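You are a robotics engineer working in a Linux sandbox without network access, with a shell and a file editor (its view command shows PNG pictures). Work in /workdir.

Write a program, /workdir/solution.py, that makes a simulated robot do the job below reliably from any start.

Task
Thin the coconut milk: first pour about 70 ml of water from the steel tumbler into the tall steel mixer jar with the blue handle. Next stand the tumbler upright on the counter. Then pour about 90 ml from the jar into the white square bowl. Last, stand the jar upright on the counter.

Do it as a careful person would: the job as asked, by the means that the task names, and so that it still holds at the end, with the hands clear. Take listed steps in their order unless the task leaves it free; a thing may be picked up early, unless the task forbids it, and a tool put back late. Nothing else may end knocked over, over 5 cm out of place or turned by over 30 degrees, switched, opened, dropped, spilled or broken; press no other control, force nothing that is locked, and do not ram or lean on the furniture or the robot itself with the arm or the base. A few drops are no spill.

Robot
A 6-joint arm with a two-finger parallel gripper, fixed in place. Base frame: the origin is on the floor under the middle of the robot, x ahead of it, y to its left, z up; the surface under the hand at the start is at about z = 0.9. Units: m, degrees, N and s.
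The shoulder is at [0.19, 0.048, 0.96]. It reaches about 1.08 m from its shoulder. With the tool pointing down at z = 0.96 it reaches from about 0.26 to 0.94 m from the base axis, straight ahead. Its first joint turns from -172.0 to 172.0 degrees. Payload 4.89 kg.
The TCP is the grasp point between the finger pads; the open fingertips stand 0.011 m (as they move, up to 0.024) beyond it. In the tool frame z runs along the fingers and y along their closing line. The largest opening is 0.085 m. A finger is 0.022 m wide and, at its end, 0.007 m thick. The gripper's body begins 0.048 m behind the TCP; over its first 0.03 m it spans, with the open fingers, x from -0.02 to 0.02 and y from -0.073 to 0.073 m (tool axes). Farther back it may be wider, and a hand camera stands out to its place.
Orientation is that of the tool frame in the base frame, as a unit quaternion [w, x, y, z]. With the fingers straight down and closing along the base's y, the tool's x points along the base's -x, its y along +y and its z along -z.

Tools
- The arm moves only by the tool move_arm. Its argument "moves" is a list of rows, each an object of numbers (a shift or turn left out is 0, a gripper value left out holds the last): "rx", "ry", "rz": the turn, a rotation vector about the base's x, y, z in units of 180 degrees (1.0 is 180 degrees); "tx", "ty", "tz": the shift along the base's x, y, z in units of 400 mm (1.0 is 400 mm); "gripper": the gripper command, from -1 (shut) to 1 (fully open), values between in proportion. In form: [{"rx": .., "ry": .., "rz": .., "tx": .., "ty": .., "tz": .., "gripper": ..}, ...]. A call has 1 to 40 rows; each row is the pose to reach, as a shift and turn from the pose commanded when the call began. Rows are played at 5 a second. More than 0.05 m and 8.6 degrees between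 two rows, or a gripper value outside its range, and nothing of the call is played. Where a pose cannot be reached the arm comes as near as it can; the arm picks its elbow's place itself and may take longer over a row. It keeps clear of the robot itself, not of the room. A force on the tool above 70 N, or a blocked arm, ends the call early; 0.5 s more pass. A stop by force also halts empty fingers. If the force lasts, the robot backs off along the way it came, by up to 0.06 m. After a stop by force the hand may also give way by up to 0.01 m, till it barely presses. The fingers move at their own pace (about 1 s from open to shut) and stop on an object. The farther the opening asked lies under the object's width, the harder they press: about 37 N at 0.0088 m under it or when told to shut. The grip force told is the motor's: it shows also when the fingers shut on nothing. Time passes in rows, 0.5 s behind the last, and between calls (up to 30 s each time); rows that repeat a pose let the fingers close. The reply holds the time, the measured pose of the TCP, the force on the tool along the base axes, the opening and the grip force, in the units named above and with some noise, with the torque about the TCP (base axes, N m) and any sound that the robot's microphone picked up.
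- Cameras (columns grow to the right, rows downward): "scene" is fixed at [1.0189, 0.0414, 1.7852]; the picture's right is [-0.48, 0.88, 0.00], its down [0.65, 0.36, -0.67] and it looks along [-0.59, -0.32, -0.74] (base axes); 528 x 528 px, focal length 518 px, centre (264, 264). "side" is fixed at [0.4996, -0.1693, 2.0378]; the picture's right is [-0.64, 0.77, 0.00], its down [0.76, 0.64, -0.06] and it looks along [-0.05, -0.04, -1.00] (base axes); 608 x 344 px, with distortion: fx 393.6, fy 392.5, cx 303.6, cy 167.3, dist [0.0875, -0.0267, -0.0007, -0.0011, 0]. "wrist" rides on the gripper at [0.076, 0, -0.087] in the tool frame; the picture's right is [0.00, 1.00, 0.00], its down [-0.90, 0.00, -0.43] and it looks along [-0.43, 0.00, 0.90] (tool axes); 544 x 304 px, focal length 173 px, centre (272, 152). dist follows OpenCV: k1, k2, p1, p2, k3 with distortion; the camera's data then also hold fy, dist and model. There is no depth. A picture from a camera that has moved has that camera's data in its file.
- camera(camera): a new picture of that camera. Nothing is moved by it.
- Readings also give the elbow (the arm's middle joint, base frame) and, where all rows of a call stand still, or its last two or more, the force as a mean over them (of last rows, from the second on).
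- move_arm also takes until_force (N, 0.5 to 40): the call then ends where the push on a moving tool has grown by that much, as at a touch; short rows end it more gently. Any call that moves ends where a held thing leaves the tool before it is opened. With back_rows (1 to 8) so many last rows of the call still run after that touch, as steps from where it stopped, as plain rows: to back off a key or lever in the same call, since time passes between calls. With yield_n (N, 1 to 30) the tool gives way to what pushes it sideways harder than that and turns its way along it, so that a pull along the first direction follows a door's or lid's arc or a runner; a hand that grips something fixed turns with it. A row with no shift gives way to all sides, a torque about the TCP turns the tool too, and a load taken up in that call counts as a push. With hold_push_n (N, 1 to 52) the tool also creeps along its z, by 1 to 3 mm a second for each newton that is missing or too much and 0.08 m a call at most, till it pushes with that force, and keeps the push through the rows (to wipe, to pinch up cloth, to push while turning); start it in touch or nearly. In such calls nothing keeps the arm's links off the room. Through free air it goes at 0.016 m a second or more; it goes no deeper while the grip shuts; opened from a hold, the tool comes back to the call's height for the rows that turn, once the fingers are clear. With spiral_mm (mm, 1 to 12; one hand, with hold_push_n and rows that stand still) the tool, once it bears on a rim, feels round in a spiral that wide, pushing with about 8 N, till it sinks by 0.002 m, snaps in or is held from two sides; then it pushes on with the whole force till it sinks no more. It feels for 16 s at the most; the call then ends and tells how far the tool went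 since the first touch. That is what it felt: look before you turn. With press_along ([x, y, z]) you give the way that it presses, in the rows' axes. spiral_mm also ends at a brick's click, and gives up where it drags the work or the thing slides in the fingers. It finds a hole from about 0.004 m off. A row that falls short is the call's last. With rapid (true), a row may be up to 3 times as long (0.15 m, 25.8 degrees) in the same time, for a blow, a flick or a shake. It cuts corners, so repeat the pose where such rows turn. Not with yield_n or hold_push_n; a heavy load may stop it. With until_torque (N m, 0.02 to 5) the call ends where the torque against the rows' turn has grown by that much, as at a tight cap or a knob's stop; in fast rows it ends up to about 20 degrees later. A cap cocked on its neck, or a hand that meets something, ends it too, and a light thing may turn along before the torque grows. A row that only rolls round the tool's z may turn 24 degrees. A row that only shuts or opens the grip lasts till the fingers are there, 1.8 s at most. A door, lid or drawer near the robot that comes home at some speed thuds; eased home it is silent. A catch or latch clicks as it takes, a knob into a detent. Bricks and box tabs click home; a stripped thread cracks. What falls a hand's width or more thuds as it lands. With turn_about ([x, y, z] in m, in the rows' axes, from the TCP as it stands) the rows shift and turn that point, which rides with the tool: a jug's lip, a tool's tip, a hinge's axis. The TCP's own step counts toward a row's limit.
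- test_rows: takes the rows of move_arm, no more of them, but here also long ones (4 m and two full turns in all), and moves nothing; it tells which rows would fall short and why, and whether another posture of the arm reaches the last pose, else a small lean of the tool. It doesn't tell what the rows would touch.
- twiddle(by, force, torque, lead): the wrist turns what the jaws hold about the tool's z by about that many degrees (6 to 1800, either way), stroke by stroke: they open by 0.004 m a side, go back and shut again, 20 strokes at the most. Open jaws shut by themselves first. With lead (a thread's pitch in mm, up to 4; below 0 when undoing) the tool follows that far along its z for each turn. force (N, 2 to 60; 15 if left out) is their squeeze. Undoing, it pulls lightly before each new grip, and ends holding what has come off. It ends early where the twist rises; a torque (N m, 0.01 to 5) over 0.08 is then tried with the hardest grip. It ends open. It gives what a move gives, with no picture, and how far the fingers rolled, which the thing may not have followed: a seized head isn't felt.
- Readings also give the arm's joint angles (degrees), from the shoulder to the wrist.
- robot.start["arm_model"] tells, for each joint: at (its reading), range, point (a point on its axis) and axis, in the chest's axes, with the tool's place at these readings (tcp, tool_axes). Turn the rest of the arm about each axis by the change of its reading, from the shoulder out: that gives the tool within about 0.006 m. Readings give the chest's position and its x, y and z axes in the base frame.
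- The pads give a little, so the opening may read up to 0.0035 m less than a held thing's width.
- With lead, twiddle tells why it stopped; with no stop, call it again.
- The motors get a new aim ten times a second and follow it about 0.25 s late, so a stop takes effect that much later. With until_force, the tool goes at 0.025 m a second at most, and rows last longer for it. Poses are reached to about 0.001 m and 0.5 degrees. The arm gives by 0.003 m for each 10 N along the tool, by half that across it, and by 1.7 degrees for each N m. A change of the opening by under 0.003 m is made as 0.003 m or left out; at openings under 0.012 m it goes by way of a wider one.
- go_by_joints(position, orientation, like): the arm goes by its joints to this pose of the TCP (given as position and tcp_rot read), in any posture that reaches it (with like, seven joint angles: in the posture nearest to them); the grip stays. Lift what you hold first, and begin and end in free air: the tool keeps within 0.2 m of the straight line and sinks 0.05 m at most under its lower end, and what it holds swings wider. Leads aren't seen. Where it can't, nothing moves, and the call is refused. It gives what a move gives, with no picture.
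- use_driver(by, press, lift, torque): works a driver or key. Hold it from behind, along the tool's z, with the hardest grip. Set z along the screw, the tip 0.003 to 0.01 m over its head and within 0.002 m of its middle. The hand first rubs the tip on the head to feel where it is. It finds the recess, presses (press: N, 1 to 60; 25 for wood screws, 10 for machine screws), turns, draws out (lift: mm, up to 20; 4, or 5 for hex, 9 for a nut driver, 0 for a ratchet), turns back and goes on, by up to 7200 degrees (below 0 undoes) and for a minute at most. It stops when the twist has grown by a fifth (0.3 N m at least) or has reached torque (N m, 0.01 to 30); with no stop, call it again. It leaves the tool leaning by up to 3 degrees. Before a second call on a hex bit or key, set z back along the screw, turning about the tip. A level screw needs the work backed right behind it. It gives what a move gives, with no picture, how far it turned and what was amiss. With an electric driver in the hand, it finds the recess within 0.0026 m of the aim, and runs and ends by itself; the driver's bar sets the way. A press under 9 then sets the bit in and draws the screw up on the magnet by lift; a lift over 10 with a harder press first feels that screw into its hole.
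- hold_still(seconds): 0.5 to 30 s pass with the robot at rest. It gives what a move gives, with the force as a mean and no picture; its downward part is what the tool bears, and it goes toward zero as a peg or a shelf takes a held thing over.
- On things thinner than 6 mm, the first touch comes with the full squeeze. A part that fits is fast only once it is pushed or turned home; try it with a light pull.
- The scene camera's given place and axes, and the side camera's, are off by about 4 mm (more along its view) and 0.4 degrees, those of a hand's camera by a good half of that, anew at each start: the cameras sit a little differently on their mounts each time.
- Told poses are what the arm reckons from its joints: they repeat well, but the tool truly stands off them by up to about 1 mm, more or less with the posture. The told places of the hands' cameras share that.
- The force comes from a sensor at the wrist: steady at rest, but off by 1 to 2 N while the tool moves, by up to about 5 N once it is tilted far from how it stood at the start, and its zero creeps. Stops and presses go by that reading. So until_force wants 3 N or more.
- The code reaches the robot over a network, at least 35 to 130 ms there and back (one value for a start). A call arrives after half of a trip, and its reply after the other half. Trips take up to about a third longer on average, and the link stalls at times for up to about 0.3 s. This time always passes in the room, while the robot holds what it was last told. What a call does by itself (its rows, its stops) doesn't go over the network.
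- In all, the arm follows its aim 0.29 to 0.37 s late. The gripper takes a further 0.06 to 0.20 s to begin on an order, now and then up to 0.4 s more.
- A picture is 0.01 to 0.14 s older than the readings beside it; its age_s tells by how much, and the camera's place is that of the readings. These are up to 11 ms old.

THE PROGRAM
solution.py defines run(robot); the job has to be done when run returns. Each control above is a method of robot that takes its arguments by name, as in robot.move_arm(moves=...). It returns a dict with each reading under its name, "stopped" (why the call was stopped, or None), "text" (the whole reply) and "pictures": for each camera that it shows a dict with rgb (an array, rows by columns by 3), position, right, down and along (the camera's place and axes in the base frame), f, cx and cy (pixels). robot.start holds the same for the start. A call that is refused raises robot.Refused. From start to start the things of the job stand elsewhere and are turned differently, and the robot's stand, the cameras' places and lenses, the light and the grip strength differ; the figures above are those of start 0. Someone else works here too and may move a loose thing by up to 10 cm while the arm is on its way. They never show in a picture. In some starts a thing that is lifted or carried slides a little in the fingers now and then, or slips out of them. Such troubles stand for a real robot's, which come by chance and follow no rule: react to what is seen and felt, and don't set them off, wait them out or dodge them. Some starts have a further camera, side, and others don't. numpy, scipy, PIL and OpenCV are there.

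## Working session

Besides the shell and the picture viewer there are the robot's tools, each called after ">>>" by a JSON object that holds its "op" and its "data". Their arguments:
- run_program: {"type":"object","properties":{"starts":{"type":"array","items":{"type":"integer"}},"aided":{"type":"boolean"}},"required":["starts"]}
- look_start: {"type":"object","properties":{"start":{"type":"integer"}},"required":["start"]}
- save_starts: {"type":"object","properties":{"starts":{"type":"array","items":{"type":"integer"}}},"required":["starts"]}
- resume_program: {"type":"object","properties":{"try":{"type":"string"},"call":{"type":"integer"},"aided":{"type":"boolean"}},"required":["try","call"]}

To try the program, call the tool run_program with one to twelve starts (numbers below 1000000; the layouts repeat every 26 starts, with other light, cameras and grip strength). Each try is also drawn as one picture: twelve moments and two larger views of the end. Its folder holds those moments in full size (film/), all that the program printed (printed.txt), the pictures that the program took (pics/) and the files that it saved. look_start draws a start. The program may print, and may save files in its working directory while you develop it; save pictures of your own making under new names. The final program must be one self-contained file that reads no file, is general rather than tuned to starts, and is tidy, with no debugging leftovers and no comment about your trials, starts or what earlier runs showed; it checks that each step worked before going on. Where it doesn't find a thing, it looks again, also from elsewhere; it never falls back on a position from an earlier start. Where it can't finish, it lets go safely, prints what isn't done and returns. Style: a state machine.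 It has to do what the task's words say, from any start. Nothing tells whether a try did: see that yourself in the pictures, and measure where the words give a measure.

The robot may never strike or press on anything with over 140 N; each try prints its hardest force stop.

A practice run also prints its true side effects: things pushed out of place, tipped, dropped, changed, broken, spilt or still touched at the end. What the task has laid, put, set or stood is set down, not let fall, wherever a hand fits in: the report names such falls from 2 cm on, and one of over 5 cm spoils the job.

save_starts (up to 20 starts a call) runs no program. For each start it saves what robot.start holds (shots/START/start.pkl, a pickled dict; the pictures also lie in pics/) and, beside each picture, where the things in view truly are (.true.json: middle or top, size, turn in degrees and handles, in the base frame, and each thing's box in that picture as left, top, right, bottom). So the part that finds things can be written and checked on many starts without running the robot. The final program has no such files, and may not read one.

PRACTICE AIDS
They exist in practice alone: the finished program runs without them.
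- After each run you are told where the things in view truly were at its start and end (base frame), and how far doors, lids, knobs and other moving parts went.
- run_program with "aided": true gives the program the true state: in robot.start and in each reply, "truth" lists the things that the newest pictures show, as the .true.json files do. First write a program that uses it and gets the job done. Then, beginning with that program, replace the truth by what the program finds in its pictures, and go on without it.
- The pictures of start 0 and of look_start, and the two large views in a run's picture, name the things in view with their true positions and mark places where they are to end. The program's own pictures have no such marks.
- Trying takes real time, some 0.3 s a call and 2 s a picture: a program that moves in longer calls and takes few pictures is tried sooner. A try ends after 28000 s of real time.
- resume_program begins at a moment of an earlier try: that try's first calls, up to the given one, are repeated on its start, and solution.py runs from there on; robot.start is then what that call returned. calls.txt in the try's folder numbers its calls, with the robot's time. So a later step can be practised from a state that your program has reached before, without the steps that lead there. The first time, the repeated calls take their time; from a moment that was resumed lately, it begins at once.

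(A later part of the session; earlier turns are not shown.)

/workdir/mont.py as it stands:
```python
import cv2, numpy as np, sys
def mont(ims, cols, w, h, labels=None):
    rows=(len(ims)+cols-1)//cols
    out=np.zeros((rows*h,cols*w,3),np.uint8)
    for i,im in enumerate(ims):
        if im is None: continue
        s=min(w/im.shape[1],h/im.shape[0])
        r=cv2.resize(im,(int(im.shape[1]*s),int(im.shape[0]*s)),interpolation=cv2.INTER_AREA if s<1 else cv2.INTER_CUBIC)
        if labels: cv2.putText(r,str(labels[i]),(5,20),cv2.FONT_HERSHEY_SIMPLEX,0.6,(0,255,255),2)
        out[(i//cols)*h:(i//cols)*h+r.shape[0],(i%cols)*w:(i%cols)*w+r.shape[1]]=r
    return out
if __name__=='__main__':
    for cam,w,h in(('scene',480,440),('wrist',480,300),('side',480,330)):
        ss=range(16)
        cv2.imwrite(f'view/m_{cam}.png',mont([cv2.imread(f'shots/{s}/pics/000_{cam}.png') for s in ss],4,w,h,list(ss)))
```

```bash
cd /workdir; sed -n 420,860p main.py
```

```text
        blurs = (3, 3, 1.5, 1.5, 1.5, 0.8, 0.8, 0.8, 0.5, 0.5, 0.5)
        return best_of(self.refine(vessel, pose, spread, blurs[2 * k:], k) for k in range(2))

    def follow(self, vessel, pose, grip):
        """The pose of a held vessel, which may have slid or swung between the pads."""
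        slips = np.mgrid[-0.04:0.0401:0.004, -0.016:0.0401:0.004, -36:37:4].reshape(3, -1).T
        slips = frame(slips[:, :1] * X + slips[:, 1:2] * Z, slips[:, 2:] * DEG * Y)
        poses = pose @ grip @ slips @ np.linalg.inv(grip)
        slipped = poses[np.argsort(-self.match(poses, vessel.rim(), 3))[:2]]
        spread = np.array([0.002, 0.002, 0.002, 0.02, 0.02, 0])
        blurs = (3, 3, 1.5, 1.5, 1.5, 0.8, 0.8, 0.8, 0.8, 0.5, 0.5, 0.5)
        fits = [self.refine(vessel, start, spread, blurs) for start in (pose, *slipped)]
        fits += [self.refine(vessel, start, spread / 2, blurs[3:], 1)
                 for start in (pose, best_of(fits)[1])]
        return best_of(fits)

    def shore_support(self, vessel, pose, amounts):
        """The support for each of some amounts of liquid in a vessel."""
        up = pose[2, :3]
        levels = np.linspace(-vessel.depth - 0.01, 0, 300)
        levels = np.interp(amounts, vessel.amount(np.arccos(min(up[2], 1)), levels), levels)
        lines, shows = vessel.shore(up, levels, self.eye_in(pose))
        lines = transform(pose, lines)
        lengths = shows * np.linalg.norm(np.diff(self.pixels(lines), axis=-2)[..., 0, :], axis=-1)
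        return dot(self.support(lines, 0.8), lengths) / (lengths.sum(-1) + 20)


def best_of(fits):
    return max(fits, key=lambda fit: fit[0], default=(0.0, None))


class Eyes:
    """The cameras. Close looks also tell how the wrist camera truly sits on its mount."""
    CAMERA = np.array([0.076, 0, -0.087])
    SURE = 0.3

    def __init__(self, robot):
        self.robot = robot
        self.fixed = [name for name in robot.start["pictures"] if name != "wrist"]
        self.mount = np.eye(4)
        self.equations = [(0.25 * axis, 0.0) for axis in (X, Y, Z)]
        self.sightings = {}

    def view(self, camera="wrist"):
        picture = self.robot.camera(camera=camera)["pictures"][camera]
        return View(picture, self.mount) if camera == "wrist" else View(picture)

    def fixed_views(self):
        return [self.view(camera) for camera in self.fixed]

    @staticmethod
    def search(vessel, views, area):
        """Places of a standing vessel on which distant views agree, the best first."""
        places = []
        for guess in [pose for view in views for pose in view.guesses(vessel, area, 3)]:
            fits = [view.settle(vessel, guess) for view in views if view.shows(place_of(guess))]
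            merit = sum(max(support - 0.2, -0.05) for support, _ in fits)
            if merit > 0.05:
                places.append((merit, best_of(fits)[1]))
        return sorted(places, key=lambda place: -place[0])

    def sight(self, vessel, view):
        """Updates a standing vessel's pose from a close view. Gives how far that moved it,
        or None where it is not to be seen."""
        was = place_of(vessel.pose)
        guesses = [vessel.pose] + view.guesses(vessel, (was[:2] - 0.13, was[:2] + 0.13), 2)
        fits = [view.pinpoint(vessel, guess) for guess in guesses]
        support, pose = best_of(fit for fit in fits if abs(fit[1][2, 3] - vessel.top) < 0.016)
        if support < self.SURE:
            return None
        seen = between(view.pose, pose)
        self.calibrate(vessel, view.told[:3, :3], place_of(view.told @ seen))
        view.pose = view.told @ self.mount
        vessel.pose = vessel.standing(place_of(view.pose @ seen)[:2], bearing(pose[:3, 0]))
        return spread_out(place_of(vessel.pose) - was)

    def calibrate(self, vessel, axes, place):
        """Shifts the mount so that rims lie at their height, and in one place from all sides."""
        self.equations.append((axes[2], vessel.top - place[2]))
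        if vessel in self.sightings:
            earlier_axes, earlier_place = self.sightings[vessel]
            turned, moved = axes - earlier_axes, earlier_place - place
            if spread_out(moved - turned @ place_of(self.mount)) < 0.008 * np.linalg.norm(turned):
                self.equations += zip(turned[:2], moved[:2])
        self.sightings[vessel] = axes, place
        rows, values = map(np.array, zip(*self.equations))
        self.mount = frame(np.linalg.lstsq(rows, values, rcond=None)[0])


# ---------------------------------------------------------------- the arm

class Arm:
    """Moves the tool along planned paths, and keeps track of the pose last commanded."""
    SHOULDER = np.array([0.06, 0, 0.96])
    UPPER, FORE, OFFSET, WRIST, HAND = 0.425, 0.392, 0.134, 0.1, 0.242
    LOWEST = np.array([-170, -95, 2, -66, 12, -175]) * DEG
    HIGHEST = np.array([170, 112, 164, 273, 168, 175]) * DEG
    HAND_BALLS = np.array(
        [(0, 0, -z, 0.044) for z in (0.085, 0.12, 0.16, 0.2, 0.24, 0.27)]
        + [(0.076, y, -0.1, 0.027) for y in (-0.025, 0, 0.025)]
        + [(0, side * y, z, radius) for side in (-1, 1) for y, z, radius in
           ((0.055, -0.055, 0.025), (0.052, -0.025, 0.018), (0.047, 0, 0.014))])

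    def __init__(self, robot):
        self.robot = robot
        self.reading = robot.start
        self.pose = self.measured()

    def measured(self):
        turn = Rotation.from_quat(np.roll(self.reading["tcp_rot"], -1))
        return frame(self.reading["position"], turn.as_rotvec())

    def joints(self, poses):
        """The joint angles for tool poses, elbow up. Out of reach the elbow is straight."""
        x, z = poses[..., :3, 0], poses[..., :3, 2]
        wrist = place_of(poses) - self.HAND * z - self.SHOULDER
        q1 = bearing(wrist) - np.arcsin(self.OFFSET / np.maximum(spread_out(wrist), self.OFFSET))
        ahead, left = heading(q1), heading(q1 + np.pi / 2)
        dip = np.arctan2(-dot(z, ahead), -z[..., 2])
        link = np.cos(dip)[..., None] * ahead - np.sin(dip)[..., None] * Z
        end = wrist - self.WRIST * link
        bend = (dot(end, ahead) ** 2 + end[..., 2] ** 2 - self.UPPER ** 2 - self.FORE ** 2)
        q3 = np.arccos(np.clip(bend / (2 * self.UPPER * self.FORE), -1, 1))
        q2 = (np.arctan2(dot(end, ahead), end[..., 2])
              - np.arctan2(self.FORE * np.sin(q3), self.UPPER + self.FORE * np.cos(q3)))
        q4 = (q2 + q3 - dip + 76 * DEG) % (2 * np.pi) - 76 * DEG
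        q5 = np.arccos(np.clip(dot(z, left), -1, 1))
        q6 = np.arctan2(dot(x, np.cross(link, z)), -dot(x, link))
        return np.stack([q1, q2, q3, q4, q5, q6], -1)

    def skeleton(self, joints):
        """The tool's poses for rows of joint angles, and the limbs as ends and radius."""
        q1, q2, q3, q4, q5, q6 = joints.T[..., None]
        ahead, left = heading(q1[:, 0]), heading(q1[:, 0] + np.pi / 2)
        dip = q2 + q3 - q4
        link = np.cos(dip) * ahead - np.sin(dip) * Z
        elbow = self.SHOULDER + self.UPPER * (np.sin(q2) * ahead + np.cos(q2) * Z)
        end = elbow + self.FORE * (np.sin(q2 + q3) * ahead + np.cos(q2 + q3) * Z)
        wrist = end + self.OFFSET * left
        poses = (frame(wrist + self.WRIST * link, q1 * Z) @ frame(turn=dip * Y)
                 @ frame(turn=(np.pi / 2 - q5) * X) @ frame(turn=np.pi * Y)
                 @ frame(self.HAND * Z, q6 * Z))
        return poses, ((self.SHOULDER + 0.138 * left, elbow + 0.138 * left, 0.06),
                       (elbow - 0.02 * left, elbow + 0.18 * left, 0.075),
                       (elbow, end, 0.05), (end, wrist, 0.048),
                       (wrist - 0.02 * link, wrist + 0.06 * link, 0.045))

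    def clearance(self, joints, obstacles):
        """For each row of joint angles, the arm's distance from the counter and the obstacles."""
        poses, limbs = self.skeleton(joints)
        centres = np.concatenate([transform(poses, self.HAND_BALLS[:, :3])]
                                 + [np.linspace(a, b, 8, axis=1) for a, b, _ in limbs], 1)
        radii = np.concatenate([self.HAND_BALLS[:, 3]] + [[radius] * 8 for _, _, radius in limbs])
        distance = np.where(centres[..., 0] > COUNTER_AREA[0][0], centres[..., 2] - COUNTER, 1)
        for *top, radius in obstacles:
            beside, above = spread_out(centres - top) - radius, centres[..., 2] - top[2]
            distance = np.minimum(distance, np.hypot(np.maximum(beside, 0), np.maximum(above, 0)))
        return (distance - radii).min(1)

    def strain(self, poses, obstacles):
        """A cost for coming near joint limits and obstacles; infinite for an impossible path."""
        joints = self.joints(poses)
        room = np.minimum(joints - self.LOWEST, self.HIGHEST - joints).min(0) / (30 * DEG)
        if room.min() < 0.1 or np.any(np.abs(np.diff(joints, axis=0)) > 100 * DEG):
            return np.inf
        room = np.append(room, self.clearance(joints, obstacles).min() / 0.04)
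        return np.inf if room.min() < 0.1 else float((1 / np.minimum(room, 1) - 1).sum())

    def play(self, poses, gripper=None, **options):
        """One call with a row for each pose. Tells whether it ended at a touch."""
        rows = np.hstack([(place_of(poses) - place_of(self.pose)) / 0.4,
                          turn_of(poses @ np.linalg.inv(self.pose)) / np.pi])
        grip = {} if gripper is None else {"gripper": gripper}
        moves = [dict(zip(("tx", "ty", "tz", "rx", "ry", "rz"), row), **grip)
                 for row in rows.tolist()]
        try:
            self.reading = self.robot.move_arm(moves=moves, **options)
        except self.robot.Refused as refusal:
            raise Trouble(f"a move was refused ({refusal})") from refusal
        stopped = self.reading["stopped"]
        distance, angle = apart(self.measured(), poses[-1])
        short = distance > 0.015 or angle > 5 * DEG
        self.pose = self.measured() if stopped or short else poses[-1]
        if stopped and "until_force" in options:
            return True
        if stopped or short:
            raise Trouble(stopped or "the arm fell short of its goal")
        return False

    def join(self, poses, start, share):
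        """Bends a path, which begins at start, so that it begins where the tool is."""
        gap, share = between(start, self.pose), share[:, None]
        return poses @ frame(share * place_of(gap), share * turn_of(gap))

    def sweep(self, path, stride=0.045, twist=8 * DEG):
        """Follows path(t) from 0 to 1, starting and stopping gently."""
        def joined(t):
            return self.join(path(t), path(np.zeros(1)), 1 - t)

        t = np.linspace(0, 1, 81)
        poses = joined(t)
        distance, angle = apart(poses[:-1], poses[1:])
        rows = np.append(0, np.cumsum(1.5 * np.maximum(distance / stride, angle / twist) + 1e-6))
        calls = int(np.ceil(rows[-1] / ROWS_PER_CALL))
        count = max(int(np.ceil(rows[-1] / calls)), 2)
        for call in range(calls):
            done = (call + ease(np.arange(1, count + 1) / count)) / calls
            self.play(joined(np.interp(done * rows[-1], rows, t)))

    def glide(self, goal, stride=0.025, twist=4 * DEG):
        self.sweep(lambda t: goal, stride, twist)

    def travel(self, goal, obstacles):
        """Takes the empty hand to a pose by way of the joints, rising over the obstacles."""
        start, end = self.joints(self.pose), self.joints(goal)

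        def course(t, rise):
            lifted = rise * np.sin(np.pi * t)[:, None] * np.array([0, -1, 0, -1, 0, 0])
            return start + ease(t)[:, None] * (end - start) + lifted

        for rise in np.array([0, 8, 16, 28, 40]) * DEG:
            room = self.clearance(course(np.linspace(0, 1, 60), rise), obstacles)
            if room.min() > min(0.04, room[0] - 0.002, room[-1] - 0.002):
                return self.sweep(lambda t: self.skeleton(course(t, rise))[0])
        raise Trouble("there is no clear way for the arm")

    def set_fingers(self, opening):
        self.play(np.array([self.pose] * 2), opening)

    def wait(self, seconds):
        self.reading = self.robot.hold_still(seconds=seconds)

    def feel_down(self, depth, force):
        """Lowers the tool till it bears on something. Tells whether it did."""
        drops = np.linspace(0, -depth, min(int(depth / 0.003), ROWS_PER_CALL) + 1)[1:, None]
        return self.play(frame(drops * Z) @ self.pose, until_force=force)


# ---------------------------------------------------------------- the job

class Pour:
    """One of the job's pours: what is asked, how the source is handled, and what is done."""

    def __init__(self, source, target, wanted):
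        self.source, self.target, self.wanted = source, target, wanted
        self.planned_grip = self.grip = self.yaw = self.azimuth = None
        self.tilt = 0.0
        self.carried = False
        self.content = None
        self.poured = 0.0
        self.rounds = 0

    def missing(self):
        return self.wanted - self.poured

    def enough(self):
        return self.missing() < 0.1 * self.wanted

    def home(self):
        return frame(place_of(self.source.pose), self.yaw * Z)

    def standoffs(self):
        """The tool's stations on its way to the grip."""
        return [frame(up * Z) @ self.home() @ self.grip @ frame(-back * Z)
                for back, up in self.source.standoffs]

    def tilted(self, tilts):
        """The tool's poses with the source tilted over the target."""
        return self.source.pouring(self.target, self.azimuth, tilts) @ self.grip

    def carrying(self, t):
        """The tool's poses from above the source's place (0) to the target (1)."""
        t = np.asarray(t, float)[..., None]
        end = place_of(self.source.pouring(self.target, self.azimuth, 0))
        start = np.append(place_of(self.source.pose)[:2], end[2])
        yaw = self.yaw + t * (self.azimuth - self.yaw)
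        return frame(start + t * (end - start), yaw * Z) @ self.grip

    def course(self):
        return np.concatenate([self.standoffs(), [self.home() @ self.grip],
                               self.carrying(np.linspace(0, 1, 10)),
                               self.tilted(np.linspace(0, self.source.steepest, 8))])

    def schedule(self):
        """Rows of tilts that let out what is missing: up, a pause, and briskly back."""
        source = self.source
        seconds = ROW_SECONDS * np.arange(1, 37)[:, None]
        rest = source.brimming_tilt(self.content - self.missing()) - source.cutoff

        def tilts(peaks):
            up = self.tilt + (peaks - self.tilt) * ease((seconds / 5) ** 0.7)
            return up + (rest - peaks) * ease((seconds - 5.8) / 1.4)

        peaks = np.linspace(source.brimming_tilt(self.content), 90 * DEG, 100)
        peak = np.interp(self.missing(), source.outflow(self.content, tilts(peaks)), peaks)
        return tilts(peak)[:, 0]


class Job:
    """The state machine. Each state does one step, checks it, and gives the next state."""
    MOST_SETBACKS = 8
    MOST_ROUNDS = 4
    MOVED = 0.02

    def __init__(self, robot):
        self.arm, self.eyes = Arm(robot), Eyes(robot)
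        self.first_views = [View(picture) for picture in robot.start["pictures"].values()]
        self.tumbler, self.jar, self.bowl = self.vessels = Tumbler(), Jar(), Bowl()
        self.pours = [Pour(self.tumbler, self.jar, 70), Pour(self.jar, self.bowl, 90)]
        self.at_source = False
        self.setbacks = 0

    @property
    def pour(self):
        return self.pours[0]

    def run(self):
        state = self.survey
        while state:
            try:
                state = state()
            except Trouble as trouble:
                print(f"Setback in '{state.__name__}': {trouble}.")
                self.setbacks += 1
                state = self.recover if self.setbacks <= self.MOST_SETBACKS + 3 else self.give_up

    # -- helpers

    def obstacles(self, but=None):
        """The vessels, and the crowded back of the counter beyond the bowl."""
        known = [vessel for vessel in self.vessels if vessel.pose is not None]
        found = [part for vessel in known if vessel is not but for part in vessel.obstacles()]
        if self.bowl in known:
            found.append((self.bowl.pose[0, 3] + 10.1, self.bowl.pose[1, 3], COUNTER + 0.15, 10))
        return found

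    def outward(self, vessel):
        return bearing(place_of(vessel.pose) - self.arm.SHOULDER)

    def look_down_on(self, spot, height, choice=0):
        """Takes the wrist camera above a spot. Later choices look from other sides."""
        now, options = self.arm.joints(self.arm.pose), []
        for azimuth in np.arange(0, 360, 15) * DEG:
            pose = frame(spot + height * Z) @ pointing(azimuth, 78 * DEG) @ frame(-Eyes.CAMERA)
            way = np.abs(self.arm.joints(pose) - now).max()
            options.append((way + self.arm.strain(pose[None], self.obstacles()), pose))
        options = sorted((option for option in options if option[0] < np.inf), key=lambda o: o[0])
        if not options:
            return None
        self.arm.travel(options[min(6 * choice, len(options) - 1)][1], self.obstacles())
        return self.eyes.view()

    def confirm(self, vessel, choice=0):
        """Looks at a vessel from close above. Gives the view, or None where it is not there."""
        for _ in range(3):
            height = 0.22 if vessel is self.jar else 0.2
            view = self.look_down_on(place_of(vessel.pose), height, choice)
            moved = self.eyes.sight(vessel, view) if view else None
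            if moved is None:
                return None
            if moved < self.MOVED:
                vessel.inspected = vessel is not self.jar or vessel.find_handle(view)
                return view if vessel.inspected else None
        return None

    def find(self, vessel):
        """Looks for a vessel where it is thought to be, then from elsewhere all over the counter."""
        view = vessel.pose is not None and (self.confirm(vessel) or self.confirm(vessel, 1))
        if view:
            return view
        for azimuth in (-25, -55, 5, 35):
            spot = self.arm.SHOULDER + 0.55 * heading(azimuth * DEG)
            views = [self.look_down_on(spot, 0.45)] + self.eyes.fixed_views()
            for _, pose in self.eyes.search(vessel, list(filter(None, views)), COUNTER_AREA)[:2]:
                vessel.pose = pose
                view = self.confirm(vessel)
                if view:
                    return view
        vessel.pose = None
        self.setbacks += 3
        raise Trouble(f"the {vessel.name} is nowhere seen standing upright")

    def holding(self):
        low, high = self.pour.source.gaps
        return low < self.arm.reading["finger_gap"] < high and self.arm.reading["finger_force"] > 5

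    def check_grip(self):
        """Sees how the source sits in the fingers now. Gives the view and the source's pose."""
        pour = self.pour
        if not self.holding():
            raise Trouble(f"the {pour.source.name} is not in the fingers")
        for _ in range(2):
            view = self.eyes.view()
            expected = self.arm.pose @ np.linalg.inv(pour.grip)
            support, pose = view.follow(pour.source, expected, pour.grip)
            if support > 0.25:
                pour.grip = between(pose, self.arm.pose)
                return view, pose
        raise Trouble(f"the {pour.source.name} is not seen in the fingers")

    def check_firm_grip(self):
        view, pose = self.check_grip()
        distance, angle = apart(self.pour.planned_grip, self.pour.grip)
        if distance > 0.018 or angle > 14 * DEG:
            raise Trouble(f"the {self.pour.source.name} has slid in the fingers")
        return view, pose

    def tilt_to(self, tilt):
        pour, start = self.pour, self.pour.tilt
        self.arm.sweep(lambda t: pour.tilted(start + t * (tilt - start)), 0.015, 3 * DEG)
        pour.tilt = tilt

    def gauge(self, low, high, pictures):
        """Reads what the held source contains, or None where its shoreline does not show."""
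        view, pose = self.check_grip()
        views = [view] + [self.eyes.view() for _ in range(pictures - 1)]
        amounts = np.arange(max(low, 5), high, 0.5)
        supports = np.array([v.shore_support(self.pour.source, pose, amounts) for v in views])
        if supports.max(1).mean() < 0.12:
            return None
        return float(np.median(amounts[supports.argmax(1)]))

    # -- states

    def survey(self):
        for vessel in self.vessels:
            places = self.eyes.search(vessel, self.first_views, COUNTER_AREA)
            vessel.pose = places[0][1] if places else None
        return self.inspect

    def inspect(self):
        for vessel in (self.pour.target, self.pour.source):
            if not vessel.inspected:
                self.find(vessel)
        return self.plan

    def plan(self):
        """Picks the grip and the side to pour from; the source stays on the robot's side."""
        pour, options = self.pour, []
        obstacles = self.obstacles(but=pour.source)
        for grip, yaw, cost in pour.source.grips(self.outward(pour.source)):
```

```bash
cd /workdir; sed -n 860,1400p main.py
```

```text
        for grip, yaw, cost in pour.source.grips(self.outward(pour.source)):
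            for aside in np.arange(-80, 81, 10) * DEG:
                swing = (self.outward(pour.target) + aside - yaw) % (2 * np.pi)
                for turn in (swing, swing - 2 * np.pi):
                    pour.grip, pour.yaw, pour.azimuth = grip, yaw, yaw + turn
                    strain = self.arm.strain(pour.course(), obstacles)
                    detour = 0.05 * abs(turn) + max(abs(aside) - 60 * DEG, 0)
                    options.append((cost + strain + detour, grip, yaw, yaw + turn))
        cost, pour.grip, pour.yaw, pour.azimuth = min(options, key=lambda option: option[0])
        if cost == np.inf:
            raise Trouble(f"the arm cannot bring the {pour.source.name} to the {pour.target.name}")
        pour.planned_grip, pour.tilt = pour.grip, 0.0
        return self.reach

    def reach(self):
        """Closes in on the source, looking again at every station."""
        pour, source = self.pour, self.pour.source
        self.arm.travel(pour.standoffs()[0], self.obstacles())
        self.arm.set_fingers(source.opening)
        for station in range(len(source.standoffs) + 1):
            if station:
                self.at_source = True
                self.arm.glide((pour.standoffs() + [pour.home() @ pour.grip])[station])
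            moved = self.eyes.sight(source, self.eyes.view())
            if moved is None or moved > self.MOVED:
                raise Trouble(f"the {source.name} is no longer where it was")
        if moved > 0.002:
            self.arm.glide(pour.home() @ pour.grip)
        return self.grasp

    def grasp(self):
        self.eyes.sightings.pop(self.pour.source, None)
        self.arm.set_fingers(-1.0)
        if not self.holding():
            self.arm.wait(0.5)
        if not self.holding():
            raise Trouble(f"the fingers missed the {self.pour.source.name}")
        return self.lift

    def lift(self):
        rise = self.pour.carrying(0)[2, 3] - self.arm.pose[2, 3]
        self.arm.glide(self.pour.carrying(0), stride=rise / 9)
        self.check_firm_grip()
        return self.carry

    def carry(self):
        self.pour.carried = True
        self.arm.sweep(self.pour.carrying, 0.03, 6 * DEG)
        self.check_firm_grip()
        return self.aim

    def aim(self):
        """Makes sure that the target is still in its place."""
        pour, target = self.pour, self.pour.target
        if pour.source.lookout_tilt:
            self.tilt_to(pour.source.lookout_tilt)
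        was = place_of(target.pose)
        views = self.eyes.fixed_views() + [self.eyes.view()]
        places = self.eyes.search(target, views, (was[:2] - 0.14, was[:2] + 0.14))
        if places and spread_out(place_of(places[0][1]) - was) > self.MOVED:
            raise Trouble(f"the {target.name} is no longer where it was")
        return self.measure

    def measure(self):
        """Tilts the source, by stages, till the liquid is near the lip, and reads how much it is."""
        pour, source = self.pour, self.pour.source
        rough = self.gauge(*source.fills, 1)
        if rough is None:
            raise Trouble(f"no liquid is seen in the {source.name}")
        self.tilt_to(source.brimming_tilt(rough) - source.brink)
        self.arm.wait(2)
        pour.content = self.gauge(0.8 * rough - 10, 1.2 * rough + 10, 5) or rough
        return self.tip

    def tip(self):
        pour = self.pour
        tilts = pour.schedule()
        expected = float(pour.source.outflow(pour.content, tilts))
        share = 1 - ease(np.arange(1, len(tilts) + 1) / 8)
        rows = self.arm.join(pour.tilted(tilts), pour.tilted(pour.tilt), share)
        pour.poured += expected
        pour.content -= expected
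        pour.rounds += 1
        self.arm.play(rows)
        pour.tilt = tilts[-1]
        return self.check_amount

    def check_amount(self):
        pour = self.pour
        self.arm.wait(3)
        left = self.gauge(pour.content - 40, pour.content + 60, 5)
        if left is not None:
            pour.poured += pour.content - left
            pour.content = left
        return self.bring_back if pour.enough() or pour.rounds >= self.MOST_ROUNDS else self.tip

    def bring_back(self):
        pour = self.pour
        if pour.tilt:
            self.tilt_to(0.0)
        if pour.carried:
            t = np.linspace(0, 1, 50)
            distance, angle = apart(pour.carrying(t), self.arm.pose)
            start = t[np.argmin(distance + 0.1 * angle)]
            self.arm.sweep(lambda s: pour.carrying(start * (1 - s)), 0.03, 6 * DEG)
            pour.carried = False
        return self.set_down

    def set_down(self):
        pour = self.pour
        self.check_grip()
        self.arm.glide(frame(0.012 * Z) @ pour.home() @ pour.grip)
        if not self.arm.feel_down(0.03, pour.source.landing_force):
            raise Trouble(f"the {pour.source.name} did not meet the counter")
        return self.release

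    def release(self):
        source = self.pour.source
        self.arm.set_fingers(source.opening)
        start = self.arm.pose
        for back, up in reversed(source.standoffs):
            self.arm.glide(frame(up * Z) @ start @ frame(-back * Z))
        self.at_source = self.pour.carried = False
        return self.check_standing

    def check_standing(self):
        pour = self.pour
        moved = self.eyes.sight(pour.source, self.eyes.view())
        if moved is None or moved > self.MOVED:
            self.find(pour.source)
        if not pour.enough():
            spent = pour.rounds >= self.MOST_ROUNDS or self.setbacks > self.MOST_SETBACKS
            return self.give_up if spent else self.inspect
        return self.check_bowl if pour.target is self.bowl else self.close_pour

    def check_bowl(self):
        view = self.find(self.bowl)
        amounts = np.arange(20, 250, 0.5)
        supports = view.shore_support(self.bowl, self.bowl.pose, amounts)
        print(f"The bowl shows {amounts[supports.argmax()]:.0f} ml.")
        return self.close_pour

    def close_pour(self):
        pour = self.pours.pop(0)
        print(f"Poured about {pour.poured:.0f} ml from the {pour.source.name} into the "
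              f"{pour.target.name}; the {pour.source.name} stands upright.")
        return self.inspect if self.pours else None

    def recover(self):
        """Puts down what is held, and has everything looked at afresh."""
        for vessel in self.vessels:
            vessel.inspected = False
        if self.at_source and self.holding():
            if self.pour.carried:
                axis = (self.arm.pose @ np.linalg.inv(self.pour.grip))[:3, 2]
                tilt = np.arctan2(dot(axis, heading(self.pour.azimuth)), axis[2])
                self.pour.tilt = tilt if tilt > 10 * DEG else 0.0
            return self.bring_back
        if self.at_source:
            return self.release
        return self.inspect if self.setbacks <= self.MOST_SETBACKS else self.give_up

    def give_up(self):
        for pour in self.pours:
            print(f"Not done: {pour.wanted} ml from the {pour.source.name} into the "
                  f"{pour.target.name} (about {pour.poured:.0f} ml are poured).")


def run(robot):
    Job(robot).run()
```

```bash
cd /workdir; cat dev/base.py; cat t_find.py; ls runs; ls runs/010_start11 | head -80; cat show.py zoom.py
```

```text
import numpy as np, cv2, pickle, time
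from scipy.spatial.transform import Rotation as Rot
np.set_printoptions(precision=4, suppress=True, linewidth=200)
UP=np.array([0,0,1.])
def rv(v): return Rot.from_rotvec(v).as_matrix()
def quat2R(q): return Rot.from_quat([q[1],q[2],q[3],q[0]]).as_matrix()
def R2quat(R):
    q=Rot.from_matrix(R).as_quat(); return [float(q[3]),float(q[0]),float(q[1]),float(q[2])]
def hdg(a): return np.array([np.cos(a),np.sin(a),0.])
def tool_R(az,pitch):
    z=hdg(az)*np.cos(pitch)-UP*np.sin(pitch)
    x=hdg(az)*np.sin(pitch)+UP*np.cos(pitch)
    return np.column_stack([x,np.cross(z,x),z])
D=np.pi/180
class Arm:
    def __init__(s,robot):
        s.r=robot; s.last=robot.start; s.sync(); s.n=0
    def sync(s):
        s.p=np.array(s.last['position'],float); s.R=quat2R(s.last['tcp_rot'])
    def rows(s,poses,grip=None,**kw):
        for i in range(0,len(poses),40):
            rows=[]
            for p,R in poses[i:i+40]:
                t=(p-s.p)/0.4; r=Rot.from_matrix(R@s.R.T).as_rotvec()/np.pi
                row=dict(tx=float(t[0]),ty=float(t[1]),tz=float(t[2]),rx=float(r[0]),ry=float(r[1]),rz=float(r[2]))
                if grip is not None: row['gripper']=grip
                rows.append(row)
            s.last=s.r.move_arm(moves=rows,**kw)
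            s.p,s.R=p.copy(),R.copy()
            if s.last['stopped']:
                print('STOP',s.last['stopped']); s.sync(); break
        return s.last
    def go(s,p=None,R=None,v=0.03,w=6,grip=None,**kw):
        p=s.p if p is None else np.array(p,float); R=s.R if R is None else R
        r=Rot.from_matrix(R@s.R.T).as_rotvec()
        n=int(np.ceil(max(np.linalg.norm(p-s.p)/v,np.linalg.norm(r)/D/w,0.5)*1.5))
        ts=[(lambda u:u*u*(3-2*u))((i+1)/n) for i in range(n)]
        return s.rows([(s.p+(p-s.p)*t,rv(r*t)@s.R) for t in ts],grip,**kw)
    def grip(s,g): return s.rows([(s.p,s.R)]*2,g)
    def pic(s,cam,name=None):
        o=s.r.camera(camera=cam); o['reading']=s.last
        s.n+=1
        pickle.dump(o,open(f'p{s.n:03d}_{name or cam}.pkl','wb'))
        return o
    def hold(s,t,tag=''):
        o=s.r.hold_still(seconds=t); s.last=o
        print(tag,'t',o['time_s'],'F',o['mean force'],'M',o['moment'],'gap',o['finger_gap'],o['finger_force'],'p',o['position'])
        return o
def truth(o): return {t['name']:t for t in o['truth']}
SH=np.array([0.06,0,0.96]); L1,L2,D4,D5,D6=0.425,0.392,0.134,0.100,0.242
LO=np.array([-170,-95,2,-66,-170,-175.]);HI=np.array([170,112,164,273,170,175.])
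R0T=np.diag([-1.,1,-1])
def ik(p,R,flip=1):
    z=R[:,2]; W=p-D6*z-SH; rho=np.hypot(W[0],W[1])
    if rho<D4+1e-3: return None
    q1=np.arctan2(W[1],W[0])-np.arcsin(D4/rho)
    r=hdg(q1); n=hdg(q1+np.pi/2)
    q5=flip*np.arccos(np.clip(z@n,-1,1))
    phi=np.arctan2(-flip*(z@r),-flip*z[2])
    u=np.cos(phi)*r-np.sin(phi)*UP
    A=W-D5*u; a,b=A@r,A[2]
    c=(a*a+b*b-L1*L1-L2*L2)/(2*L1*L2)
    if abs(c)>1: return None
    q3=np.arccos(c); q2=np.arctan2(a,b)-np.arctan2(L2*np.sin(q3),L1+L2*np.cos(q3))
    q4=(q2+q3-phi+76*D)%(2*np.pi)-76*D
    M=(rv(UP*q1)@rv([0,phi,0])@rv([-(q5-np.pi/2),0,0])@R0T).T@R
    return np.array([q1,q2,q3,q4,q5,np.arctan2(M[1,0],M[0,0])])/D
def fk(q):
    q1,q2,q3,q4,q5,q6=np.array(q)*D
    r=hdg(q1); n=hdg(q1+np.pi/2); phi=q2+q3-q4
    R=rv(UP*q1)@rv([0,phi,0])@rv([-(q5-np.pi/2),0,0])@R0T@rv(UP*q6)
    p=SH+L1*(np.sin(q2)*r+np.cos(q2)*UP)+L2*(np.sin(q2+q3)*r+np.cos(q2+q3)*UP)+D4*n+D5*(np.cos(phi)*r-np.sin(phi)*UP)+D6*R[:,2]
    return p,R
def okq(q,m=3): return q is not None and np.all(q>LO+m) and np.all(q<HI-m)
def goj(s,p,R,step=5,grip=None,**kw):
    qa=ik(s.p,s.R); qb=ik(np.array(p,float),R)
    if not okq(qb): print('unreachable',p,qb); return None
    n=int(np.ceil(max(np.abs(qb-qa).max()/step,0.5)*1.5))
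    while True:
        ps=[(s.p,s.R)]+[fk(qa+(qb-qa)*(lambda u:u*u*(3-2*u))((i+1)/n)) for i in range(n)]
        if all(np.linalg.norm(b[0]-a[0])<0.045 and Rot.from_matrix(b[1]@a[1].T).magnitude()<8*D for a,b in zip(ps,ps[1:])): break
        n+=2
    return s.rows(ps[1:],grip,**kw)
Arm.goj=goj
CAM=np.array([0.076,0,-0.087])
def look_pose(target,az,elev,dist,off=12):
    R=tool_R(az*D,(elev-25.5+off)*D)
    c=np.array(target)-dist*(hdg(az*D)*np.cos(elev*D)-UP*np.sin(elev*D))
    return c-R@CAM,R
def jar_axis(t):
    return np.array(t['centre'])-0.027*hdg(t['yaw']*D)
HAND=np.array([[0,0,-0.085,0.042],[0,0,-0.12,0.042],[0,0,-0.16,0.042],[0,0,-0.2,0.042],[0,0,-0.242,0.045],[0,0,-0.27,0.042],
  [0.076,0,-0.1,0.03],[0.076,0.025,-0.1,0.025],[0.076,-0.025,-0.1,0.025],[0,0.055,-0.055,0.025],[0,-0.055,-0.055,0.025],[0,0.052,-0.025,0.018],[0,-0.052,-0.025,0.018],[0,0.047,0,0.014],[0,-0.047,0,0.014]])
def spheres(q):
    q1,q2,q3,q4,q5,q6=np.array(q)*D
    r=hdg(q1); n=hdg(q1+np.pi/2); phi=q2+q3-q4; u=np.cos(phi)*r-np.sin(phi)*UP
    E=SH+L1*(np.sin(q2)*r+np.cos(q2)*UP); A=E+L2*(np.sin(q2+q3)*r+np.cos(q2+q3)*UP)
    p,R=fk(q); out=[np.c_[p+HAND[:,:3]@R.T,HAND[:,3]]]
    for a,b,rad,k in((SH+0.138*n,E+0.138*n,0.06,8),(E-0.02*n,E+0.18*n,0.075,5),(E,A,0.05,9),(A,A+D4*n,0.048,4),(A+D4*n-0.02*u,A+D4*n+0.06*u,0.045,3)):
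        out.append(np.c_[np.linspace(a,b,k),np.full(k,rad)])
    return np.vstack(out)
def clear(S,obs):
    d=np.where(S[:,0]+S[:,3]>0.29,S[:,2]-S[:,3]-0.9,1).min()
    for x,y,r,z in obs:
        h=np.hypot(S[:,0]-x,S[:,1]-y)-r; v=S[:,2]-z
        d=min(d,(np.hypot(np.maximum(h,0),np.maximum(v,0))+np.minimum(np.maximum(h,v),0)-S[:,3]).min())
    return d
def obstacles(T):
    J=jar_axis(T['mixer jar']); H=T['mixer jar']['handles'][0]; C=T['steel tumbler']['centre']; B=T['square bowl']['centre']
    return dict(jar=(J[0],J[1],0.07,1.115),handle=(H[0],H[1],0.02,1.1),tum=(C[0],C[1],0.037,1.005),bowl=(B[0],B[1],0.08,0.96),pot=(B[0]+0.172,B[1]-0.156,0.1,1.01),
       sh=(B[0]+0.03,B[1]-0.28,0.07,1.01),jug=(B[0]-0.04,B[1]+0.318,0.09,1.045),mixer=(B[0]+0.23,B[1]-0.53,0.15,1.12))
def transit(s,p,R,obs,m=0.02):
    qa=ik(s.p,s.R); qb=ik(np.array(p,float),R)
    if not okq(qb) or clear(spheres(qb),obs)<m: print('no goal',qb, qb is not None and clear(spheres(qb),obs)); return False
    def free(a,b): return all(clear(spheres(a+(b-a)*t),obs)>=min(m,clear(spheres(qa),obs))-1e-4 for t in np.linspace(0,1,int(np.abs(b-a).max()/3)+3))
    def up(q,d): return q+np.array([0,-d,0,-d,0,0])
    for da,db in((0,0),(0,12),(12,0),(12,12),(25,25)):
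        w=[qa,up(qa,da),up(qb,db),qb]
        if all(free(x,y) for x,y in zip(w,w[1:])):
            for x,y in zip(w,w[1:]):
                if np.abs(x-y).max()>0.01: s.goj(*fk(y))
            return True
    print('no path'); return False
Arm.transit=transit
def tiltR(psi,th): return rv(UP*psi)@rv([0,th,0])
class Held:
    """vessel frame: origin rim centre, x toward lip"""
    def __init__(s,p,R,c,Rv,rad): s.c=R.T@(c-p); s.Rv=R.T@Rv; s.rad=rad
    def pose(s,lip,psi,th):
        V=tiltR(psi,th); R=V@s.Rv.T; c=np.array(lip)-V[:,0]*s.rad
        return c-R@s.c,R
def margin(poses,obs):
    m=1; qp=None
    for p,R in poses:
        q=ik(p,R)
        if q is None: return -1
        if qp is not None and np.abs(q-qp).max()>100: return -1
        qp=q
        m=min(m,clear(spheres(q)[:-0 or None],obs)/0.04,(q-LO).min()/30,(HI-q).min()/30,(abs(np.sin(q[4]*D))-0.2)/0.3)
    return m
def carry(pa,Ra,pb,Rb,way=0,n=12):
    d=Rot.from_matrix(Rb@Ra.T).as_rotvec()[2]
    if way: d-=np.sign(d)*2*np.pi
    return [(pa+(pb-pa)*t,rv(UP*d*t)@Ra) for t in [(lambda u:u*u*(3-2*u))((i+1)/n) for i in range(n)]]
import sys,pickle,time,json,glob
from main import *
def truth(s):
    T={}
    for f in glob.glob(f'shots/{s}/pics/*.true.json'):
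        for t in json.load(open(f))['things']: T[t['name']]=t
    o={}
    for k,n in(('tumbler','steel tumbler'),('jar','mixer jar'),('bowl','square bowl')):
        if n in T: o[k]=(np.array(T[n]['centre'])-(0.027*heading(T[n]['yaw']*DEG) if k=='jar' else 0),T[n]['yaw'])
    return o
if __name__=='__main__':
  for s in map(int,sys.argv[1:]):
    st=pickle.load(open(f'shots/{s}/start.pkl','rb')); t0=time.process_time(); T=truth(s)
    views=[View(p) for p in st['pictures'].values()]; line=f'{s:3d} '
    for v in (Tumbler(),Jar(),Bowl()):
        pl=Eyes.search(v,views,COUNTER_AREA)
        if v.name not in T: line+=f' | unseen {[round(m,2) for m,p in pl[:1]]}'; continue
        d=[spread_out(place_of(p)-T[v.name][0]) for m,p in pl]
        good=[(m,e) for (m,p),e in zip(pl,d) if e<0.025]; bad=[m for (m,p),e in zip(pl,d) if e>=0.025]
        tp=v.standing(T[v.name][0][:2],T[v.name][1]*DEG)
        per=' '.join('%.2f'%w.settle(v,tp)[0] if w.shows(place_of(tp)) else ' -- ' for w in views).ljust(14)
        line+=' | %s %.2f %2.0fmm bad %.2f [%s]'%('ok ' if d and d[0]<0.025 else 'BAD',good[0][0] if good else 0,good[0][1]*1000 if good else 0,bad[0] if bad else 0,per)
    print(line,'%.1fs'%(time.process_time()-t0),flush=True)
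002_start0
003_start0
003_start1
004_start11
005_start11
006_start11
007_start11
008_start11
009_start11
010_start0
010_start11
010_start5
010_start9
calls.txt
film
film.png
p001_jar0.pkl
p002_pre.pkl
p003_shut.pkl
p004_t0.pkl
p005_t20a.pkl
p006_t35a.pkl
p007_t45a.pkl
p008_t52a.pkl
p009_t58a.pkl
p010_t58b.pkl
p011_t64a.pkl
p012_s64.pkl
p013_t64b.pkl
p014_t70a.pkl
p015_t70b.pkl
p016_back62.pkl
p017_back45.pkl
p018_back20.pkl
p019_back0.pkl
p020_down.pkl
p021_jar1.pkl
p022_jpre.pkl
p023_jshut.pkl
p024_jup.pkl
p025_j20a.pkl
p026_j35a.pkl
p027_j45a.pkl
p028_j50a.pkl
p029_j53a.pkl
p030_j56a.pkl
p031_j58a.pkl
p032_j60a.pkl
p033_j62a.pkl
p034_s62.pkl
p035_j62b.pkl
p036_j64a.pkl
p037_s64.pkl
p038_j64b.pkl
p039_jback59.pkl
p040_jback45.pkl
p041_jback20.pkl
p042_jback0.pkl
p043_jar2.pkl
p044_bowl.pkl
pics
printed.txt
solution.py
import sys,glob,pickle,cv2,numpy as np
from mont import mont
out,cols,sc=sys.argv[1],int(sys.argv[2]),float(sys.argv[3])
ims=[];lab=[]
for f in sys.argv[4:]:
    if f.endswith('.png'): ims.append(cv2.imread(f)); lab.append(f.split('/')[-1][:-4]); continue
    o=pickle.load(open(f,'rb'))
    for p in o['pictures'].values(): ims.append(np.ascontiguousarray(p['rgb'][...,::-1])); lab.append(f.split('/')[-1][:-4])
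cv2.imwrite(out,mont(ims,cols,int(max(i.shape[1] for i in ims)*sc),int(max(i.shape[0] for i in ims)*sc),lab))
import sys,pickle,cv2,numpy as np
from mont import mont
out,cols,sc=sys.argv[1],int(sys.argv[2]),float(sys.argv[3]); l,t,r,b=map(int,sys.argv[4].split(',')); gam=float(sys.argv[5])
ims=[];lab=[]
for f in sys.argv[6:]:
    if f.endswith('.png'): im=cv2.imread(f)
    else: im=list(pickle.load(open(f,'rb'))['pictures'].values())[0]['rgb'][...,::-1]
    im=(255*(im[t:b,l:r]/255.)**gam).astype(np.uint8)
    ims.append(np.ascontiguousarray(im)); lab.append(f.split('/')[1].split('start')[-1]+' '+f.split('/')[-1][1:-4])
cv2.imwrite(out,mont(ims,cols,int((r-l)*sc),int((b-t)*sc),lab))
```

```bash
cd /workdir; cat dev/vis.py | head -150; cat shots/0/pics/000_scene.true.json | head -c 2500; ls shots/0 shots/0/pics
```

```text
import numpy as np, cv2, pickle, glob, time
from scipy.spatial.transform import Rotation as Rot
np.set_printoptions(precision=4, suppress=True, linewidth=200)
D=np.pi/180; UP=np.array([0,0,1.])
def unit(v): return v/np.linalg.norm(v,axis=-1,keepdims=True)
class View:
    def __init__(s,pic):
        s.rgb=np.asarray(pic['rgb']); s.pos=np.array(pic['position'],float)
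        u,_,vt=np.linalg.svd(np.column_stack([pic['right'],pic['down'],pic['along']])); s.R=u@vt
        s.f=np.array([pic['f'],pic.get('fy',pic['f'])]); s.c=np.array([pic['cx'],pic['cy']])-0.5; s.dist=pic.get('dist'); s._e={}
    def project(s,P):
        q=(P-s.pos)@s.R; xy=q[...,:2]/np.maximum(q[...,2:],1e-3)
        if s.dist is not None:
            k1,k2,p1,p2,k3=s.dist; x,y=xy[...,0],xy[...,1]; r2=np.minimum(x*x+y*y,1.5); g=1+r2*(k1+r2*(k2+r2*k3))
            xy=np.stack([x*g+2*p1*x*y+p2*(r2+2*x*x),y*g+p1*(r2+2*y*y)+2*p2*x*y],-1)
        return xy*s.f+s.c
    def edges(s,blur):
        if not s._e:
            im=cv2.resize(np.sqrt(s.rgb.astype(np.float32)+8)*16,None,fx=2,fy=2,interpolation=cv2.INTER_CUBIC); im=cv2.GaussianBlur(im,(0,0),1.3)
            g=im.mean(2); ch=np.dstack([g,0.35*(im[...,0]-im[...,2])])
            z=((cv2.Sobel(ch,cv2.CV_32F,1,0)+1j*cv2.Sobel(ch,cv2.CV_32F,0,1))**2).sum(2)/16
            gr=np.sqrt(z); m=np.abs(gr)
            thin=cv2.Canny((gr.real*200).astype(np.int16),(gr.imag*200).astype(np.int16),1,1,L2gradient=True)>0
            z=z/(m*m+1e-6)*thin*m/(m+3)*m/(np.maximum(abs(gr.real),abs(gr.imag))+1e-6)
            s._e[0]=np.dstack([z.real,z.imag]).astype(np.float32)
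        if blur not in s._e: s._e[blur]=cv2.GaussianBlur(s._e[0],(0,0),2*blur)*(5*blur)
        return s._e[blur]
    def support(s,P,blur):
        """P[...,m,3] closed curve -> per point"""
        uv=s.project(P).astype(np.float32); t=np.roll(uv,-1,-2)-np.roll(uv,1,-2); a,b=t[...,0],t[...,1]
        e=cv2.remap(s.edges(blur),(uv*2+0.5).reshape(-1,uv.shape[-2],2),None,cv2.INTER_LINEAR).reshape(uv.shape)
        return (e[...,0]*(b*b-a*a)-e[...,1]*2*a*b)/(a*a+b*b+1e-9)
def load(f):
    o=pickle.load(open(glob.glob(f)[0],'rb')); v=View(list(o['pictures'].values())[0]); v.o=o; v.name=glob.glob(f)[0].split('/')[-1][:-4]
    v.T={t['name']:t for t in o.get('truth',[])}; return v
def cem(score,x0,spread,blurs,n=200,seed=0):
    rng=np.random.default_rng(seed); x=np.array(x0,float); A=np.diag(spread).astype(float)
    for b in blurs:
        X=x+rng.standard_normal((n,len(A)))@A; X[0]=x; sc=score(X,b); E=X[np.argsort(-sc)[:n//10]]
        A=np.vstack([(E-0.5*(x+E.mean(0)))*np.sqrt(0.85/len(E)),A*np.sqrt(0.15)]); A=np.linalg.qr(A,mode='r'); x=E.mean(0)
    return x,float(score(x[None],b)[0])
def ring(r,z=0,n=90):
    a=np.arange(n)*2*np.pi/n; return np.stack([r*np.cos(a),r*np.sin(a),z+0*a],-1)
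def poses(X,c,V):
    return c+X[:,:3],V@Rot.from_rotvec(np.c_[X[:,3:5],np.zeros(len(X))]).as_matrix()
def fit_rim(v,c,V,rings,spread=(.003,.003,.003,.03,.03),blurs=[3]*3+[1.5]*4+[.8]*4+[.5]*4,tries=3):
    L=np.array([ring(*r) for r in rings])
    def sc(X,b):
        C,W=poses(X,c,V); return v.support(C[:,None,None]+L@W.transpose(0,2,1)[:,None],b).mean((1,2))
    x,s=max((cem(sc,np.zeros(5),spread,blurs,seed=k) for k in range(tries)),key=lambda t:t[1])
    C,W=poses(x[None],c,V); return C[0],W[0],s
def draw(v,curves,sc=3,box=None,gam=0.8):
    im=cv2.resize((255*(v.rgb[...,::-1]/255.)**gam).astype(np.uint8),None,fx=sc,fy=sc,interpolation=cv2.INTER_CUBIC)
    for k,P in enumerate(curves):
        for u in v.project(P):
            if np.abs(u).max()<5000: cv2.circle(im,tuple(int(x) for x in ((u+0.5)*sc-0.5)*16),16,[(0,0,255),(0,255,0),(255,128,0),(0,255,255)][k%4],-1,cv2.LINE_AA,4)
    if box: l,t,r,b=box; im=im[int(t*sc):int(b*sc),int(l*sc):int(r*sc)]
    return np.ascontiguousarray(im)
def sheet(ims,cols,labs=None,out='view/a.png'):
    from mont import mont
    cv2.imwrite(out,mont(ims,cols,max(i.shape[1] for i in ims),max(i.shape[0] for i in ims),labs or ['']*len(ims)))
def hdg(a): return np.array([np.cos(a),np.sin(a),0.])
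def sup2(s,P,blur):
    """P[...,m,2,3] segments"""
    uv=s.project(P).astype(np.float32); t=uv[...,1,:]-uv[...,0,:]; a,b=t[...,0],t[...,1]; uv=uv[...,1,:]+uv[...,0,:]+0.5
    e=cv2.remap(s.edges(blur),uv.reshape(-1,uv.shape[-2],2),None,cv2.INTER_LINEAR).reshape(uv.shape)
    return (e[...,0]*(b*b-a*a)-e[...,1]*2*a*b)/(a*a+b*b+1e-12)
View.sup=sup2
def seg(P,T): return np.stack([P-2e-4*T,P+2e-4*T],-2)
def outline(M,eye):
    out=[]; U=ring(1,0,96); T=np.cross(UP,U)
    for r,z,t in M['rim']:
        P=r*U+z*UP; out.append(seg(P+t*unit(np.cross(T,eye-P)),T))
    r0,k,h=M['wall']
    for r,z in M['outer']:
        P=r*U+z*UP; ok=U@eye>r0+k*eye[2]; out.append(seg(P,T)[ok])
    for r,z in M['inner']:
        P=r*U+z*UP; Q=eye+(P-eye)*eye[2]/(eye[2]-z); out.append(seg(P,T)[np.hypot(Q[:,0],Q[:,1])<r0-0.002])
    ca=(r0+k*eye[2])/np.hypot(eye[0],eye[1])
    if ca<1 and h:
        for sg in(-1,1):
            u=hdg(np.arctan2(eye[1],eye[0])+sg*np.arccos(ca)); z=np.linspace(-0.3*h,-h,16)[:,None]; out.append(seg((r0+k*z)*u+z*UP,k*u+UP))
    return np.concatenate(out)
def jmask(v,P):
    uv=v.project(P[:,0]); x=np.abs(uv[:,0]-272); return (uv[:,1]<200+0.55*np.maximum(x-70,0))|((x<10)&(uv[:,1]<262))
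def fit(v,c,V,M,spread=(.002,.002,.002,.02,.02),blurs=[3]*2+[1.5]*4+[.8]*5+[.5]*4,tries=3,mask=None):
    L=outline(M,V.T@(v.pos-c))
    if mask: L=L[mask(v,c+L@V.T)]
    L=L.astype(np.float32)
    def sc(X,b):
        C,W=poses(X,c,V); return v.sup((C[:,None]+L.reshape(-1,3)@W.transpose(0,2,1)).reshape(len(X),-1,2,3),b).mean(1)
    x,s=max((cem(sc,np.zeros(5),spread,blurs[2*k:],seed=k) for k in range(tries)),key=lambda t:t[1])
    C,W=poses(x[None],c,V); return C[0],W[0],s
JAR=dict(rim=[(0.0701,-0.0013,0.0019),(0.0691,0,0)],wall=(0.0713,0.090,0.16),outer=[(0.061,-0.164),(0.052,-0.215)],inner=[],prof=([-0.164,0],[0.0543,0.0691]))
def volume(M,n,h):
    zp,rp=M['prof']; z=zp[0]*(np.arange(200)+0.5)/200; r=np.interp(z,zp,rp); s=max(np.hypot(n[0],n[1]),0.01)
    d=np.clip((np.asarray(h)[...,None]-n[2]*z)/s/r,-1,1)
    return (r*r*(np.arccos(-d)+d*np.sqrt(1-d*d))).mean(-1)*-zp[0]*1e6
def shore(M,n,h,m=240):
    zp,rp=M['prof']; U=ring(1,0,m); zp=np.r_[zp[0]-1,zp,1]; rp=np.r_[rp[0],rp,rp[-1]]
    z=np.array([np.interp(h,rp*(u@n)+zp*n[2],zp) for u in U]).T
    return np.interp(z,zp,rp)[...,None]*U+z[...,None]*UP
def level(v,c,V,M,hs,mask=None,blur=0.6):
    n=V[2]; eye=V.T@(v.pos-c); P=shore(M,n,hs); Q=eye+(P-eye)*(eye[2]/(eye[2]-P[...,2:]))
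    ok=(P[...,2]<-0.001)&(P[...,2]>M['prof'][0][0])&(np.hypot(Q[...,0],Q[...,1])<M['prof'][1][-1]-0.0015)
    S=c+np.stack([P,np.roll(P,1,-2)],-2)@V.T; uv=v.project(S); w=np.linalg.norm(uv[...,0,:]-uv[...,1,:],axis=-1)*ok
    return (v.sup(S,blur)*w).sum(1)/(w.sum(1)+20),S,ok
def rrect(a,b,r,z,n=96):
    t=(np.arange(n)+0.5)*2*np.pi/n; c,s=np.abs(np.cos(t)),np.abs(np.sin(t)); p=(a-r)*c+(b-r)*s
    k=np.where(a*s<(b-r)*c,a/c,np.where(b*c<(a-r)*s,b/s,p+np.sqrt(np.maximum(p*p-(a-r)**2-(b-r)**2+r*r,0))))
    return np.stack([k*np.cos(t),k*np.sin(t),z+0*k],-1)
def loop(P): return np.stack([P,np.roll(P,1,-2)],-2)
def Rz(a): return Rot.from_rotvec(UP*a).as_matrix()
{"time_s": 0.0, "things": [{"name": "steel tumbler", "centre": [0.487, -0.556, 0.953], "size": [0.074, 0.074, 0.105], "yaw": -9.0, "tilt": 0, "foot_top_z": [0.9, 1.005], "box": [120, 234, 160, 289]}, {"name": "mixer jar", "centre": [0.43, -0.236, 1.008], "size": [0.194, 0.14, 0.215], "yaw": -175.0, "tilt": 0, "foot_top_z": [0.9, 1.115], "handles": [[0.343, -0.244, 1.039]], "box": [240, 219, 324, 345]}, {"name": "black granite counter", "top": [0.8, -0.35, 0.9], "size": [1.52, 0.9], "yaw": -90.0}, {"name": "square bowl", "centre": [0.741, -0.133, 0.932], "size": [0.135, 0.124, 0.057], "yaw": -79.0, "tilt": 0, "foot_top_z": [0.903, 0.96], "box": [205, 412, 301, 503]}]}shots/0:
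pics
start.pkl

shots/0/pics:
000_scene.json
000_scene.png
000_scene.true.json
000_side.json
000_side.png
000_side.true.json
000_wrist.json
000_wrist.png
000_wrist.true.json
```

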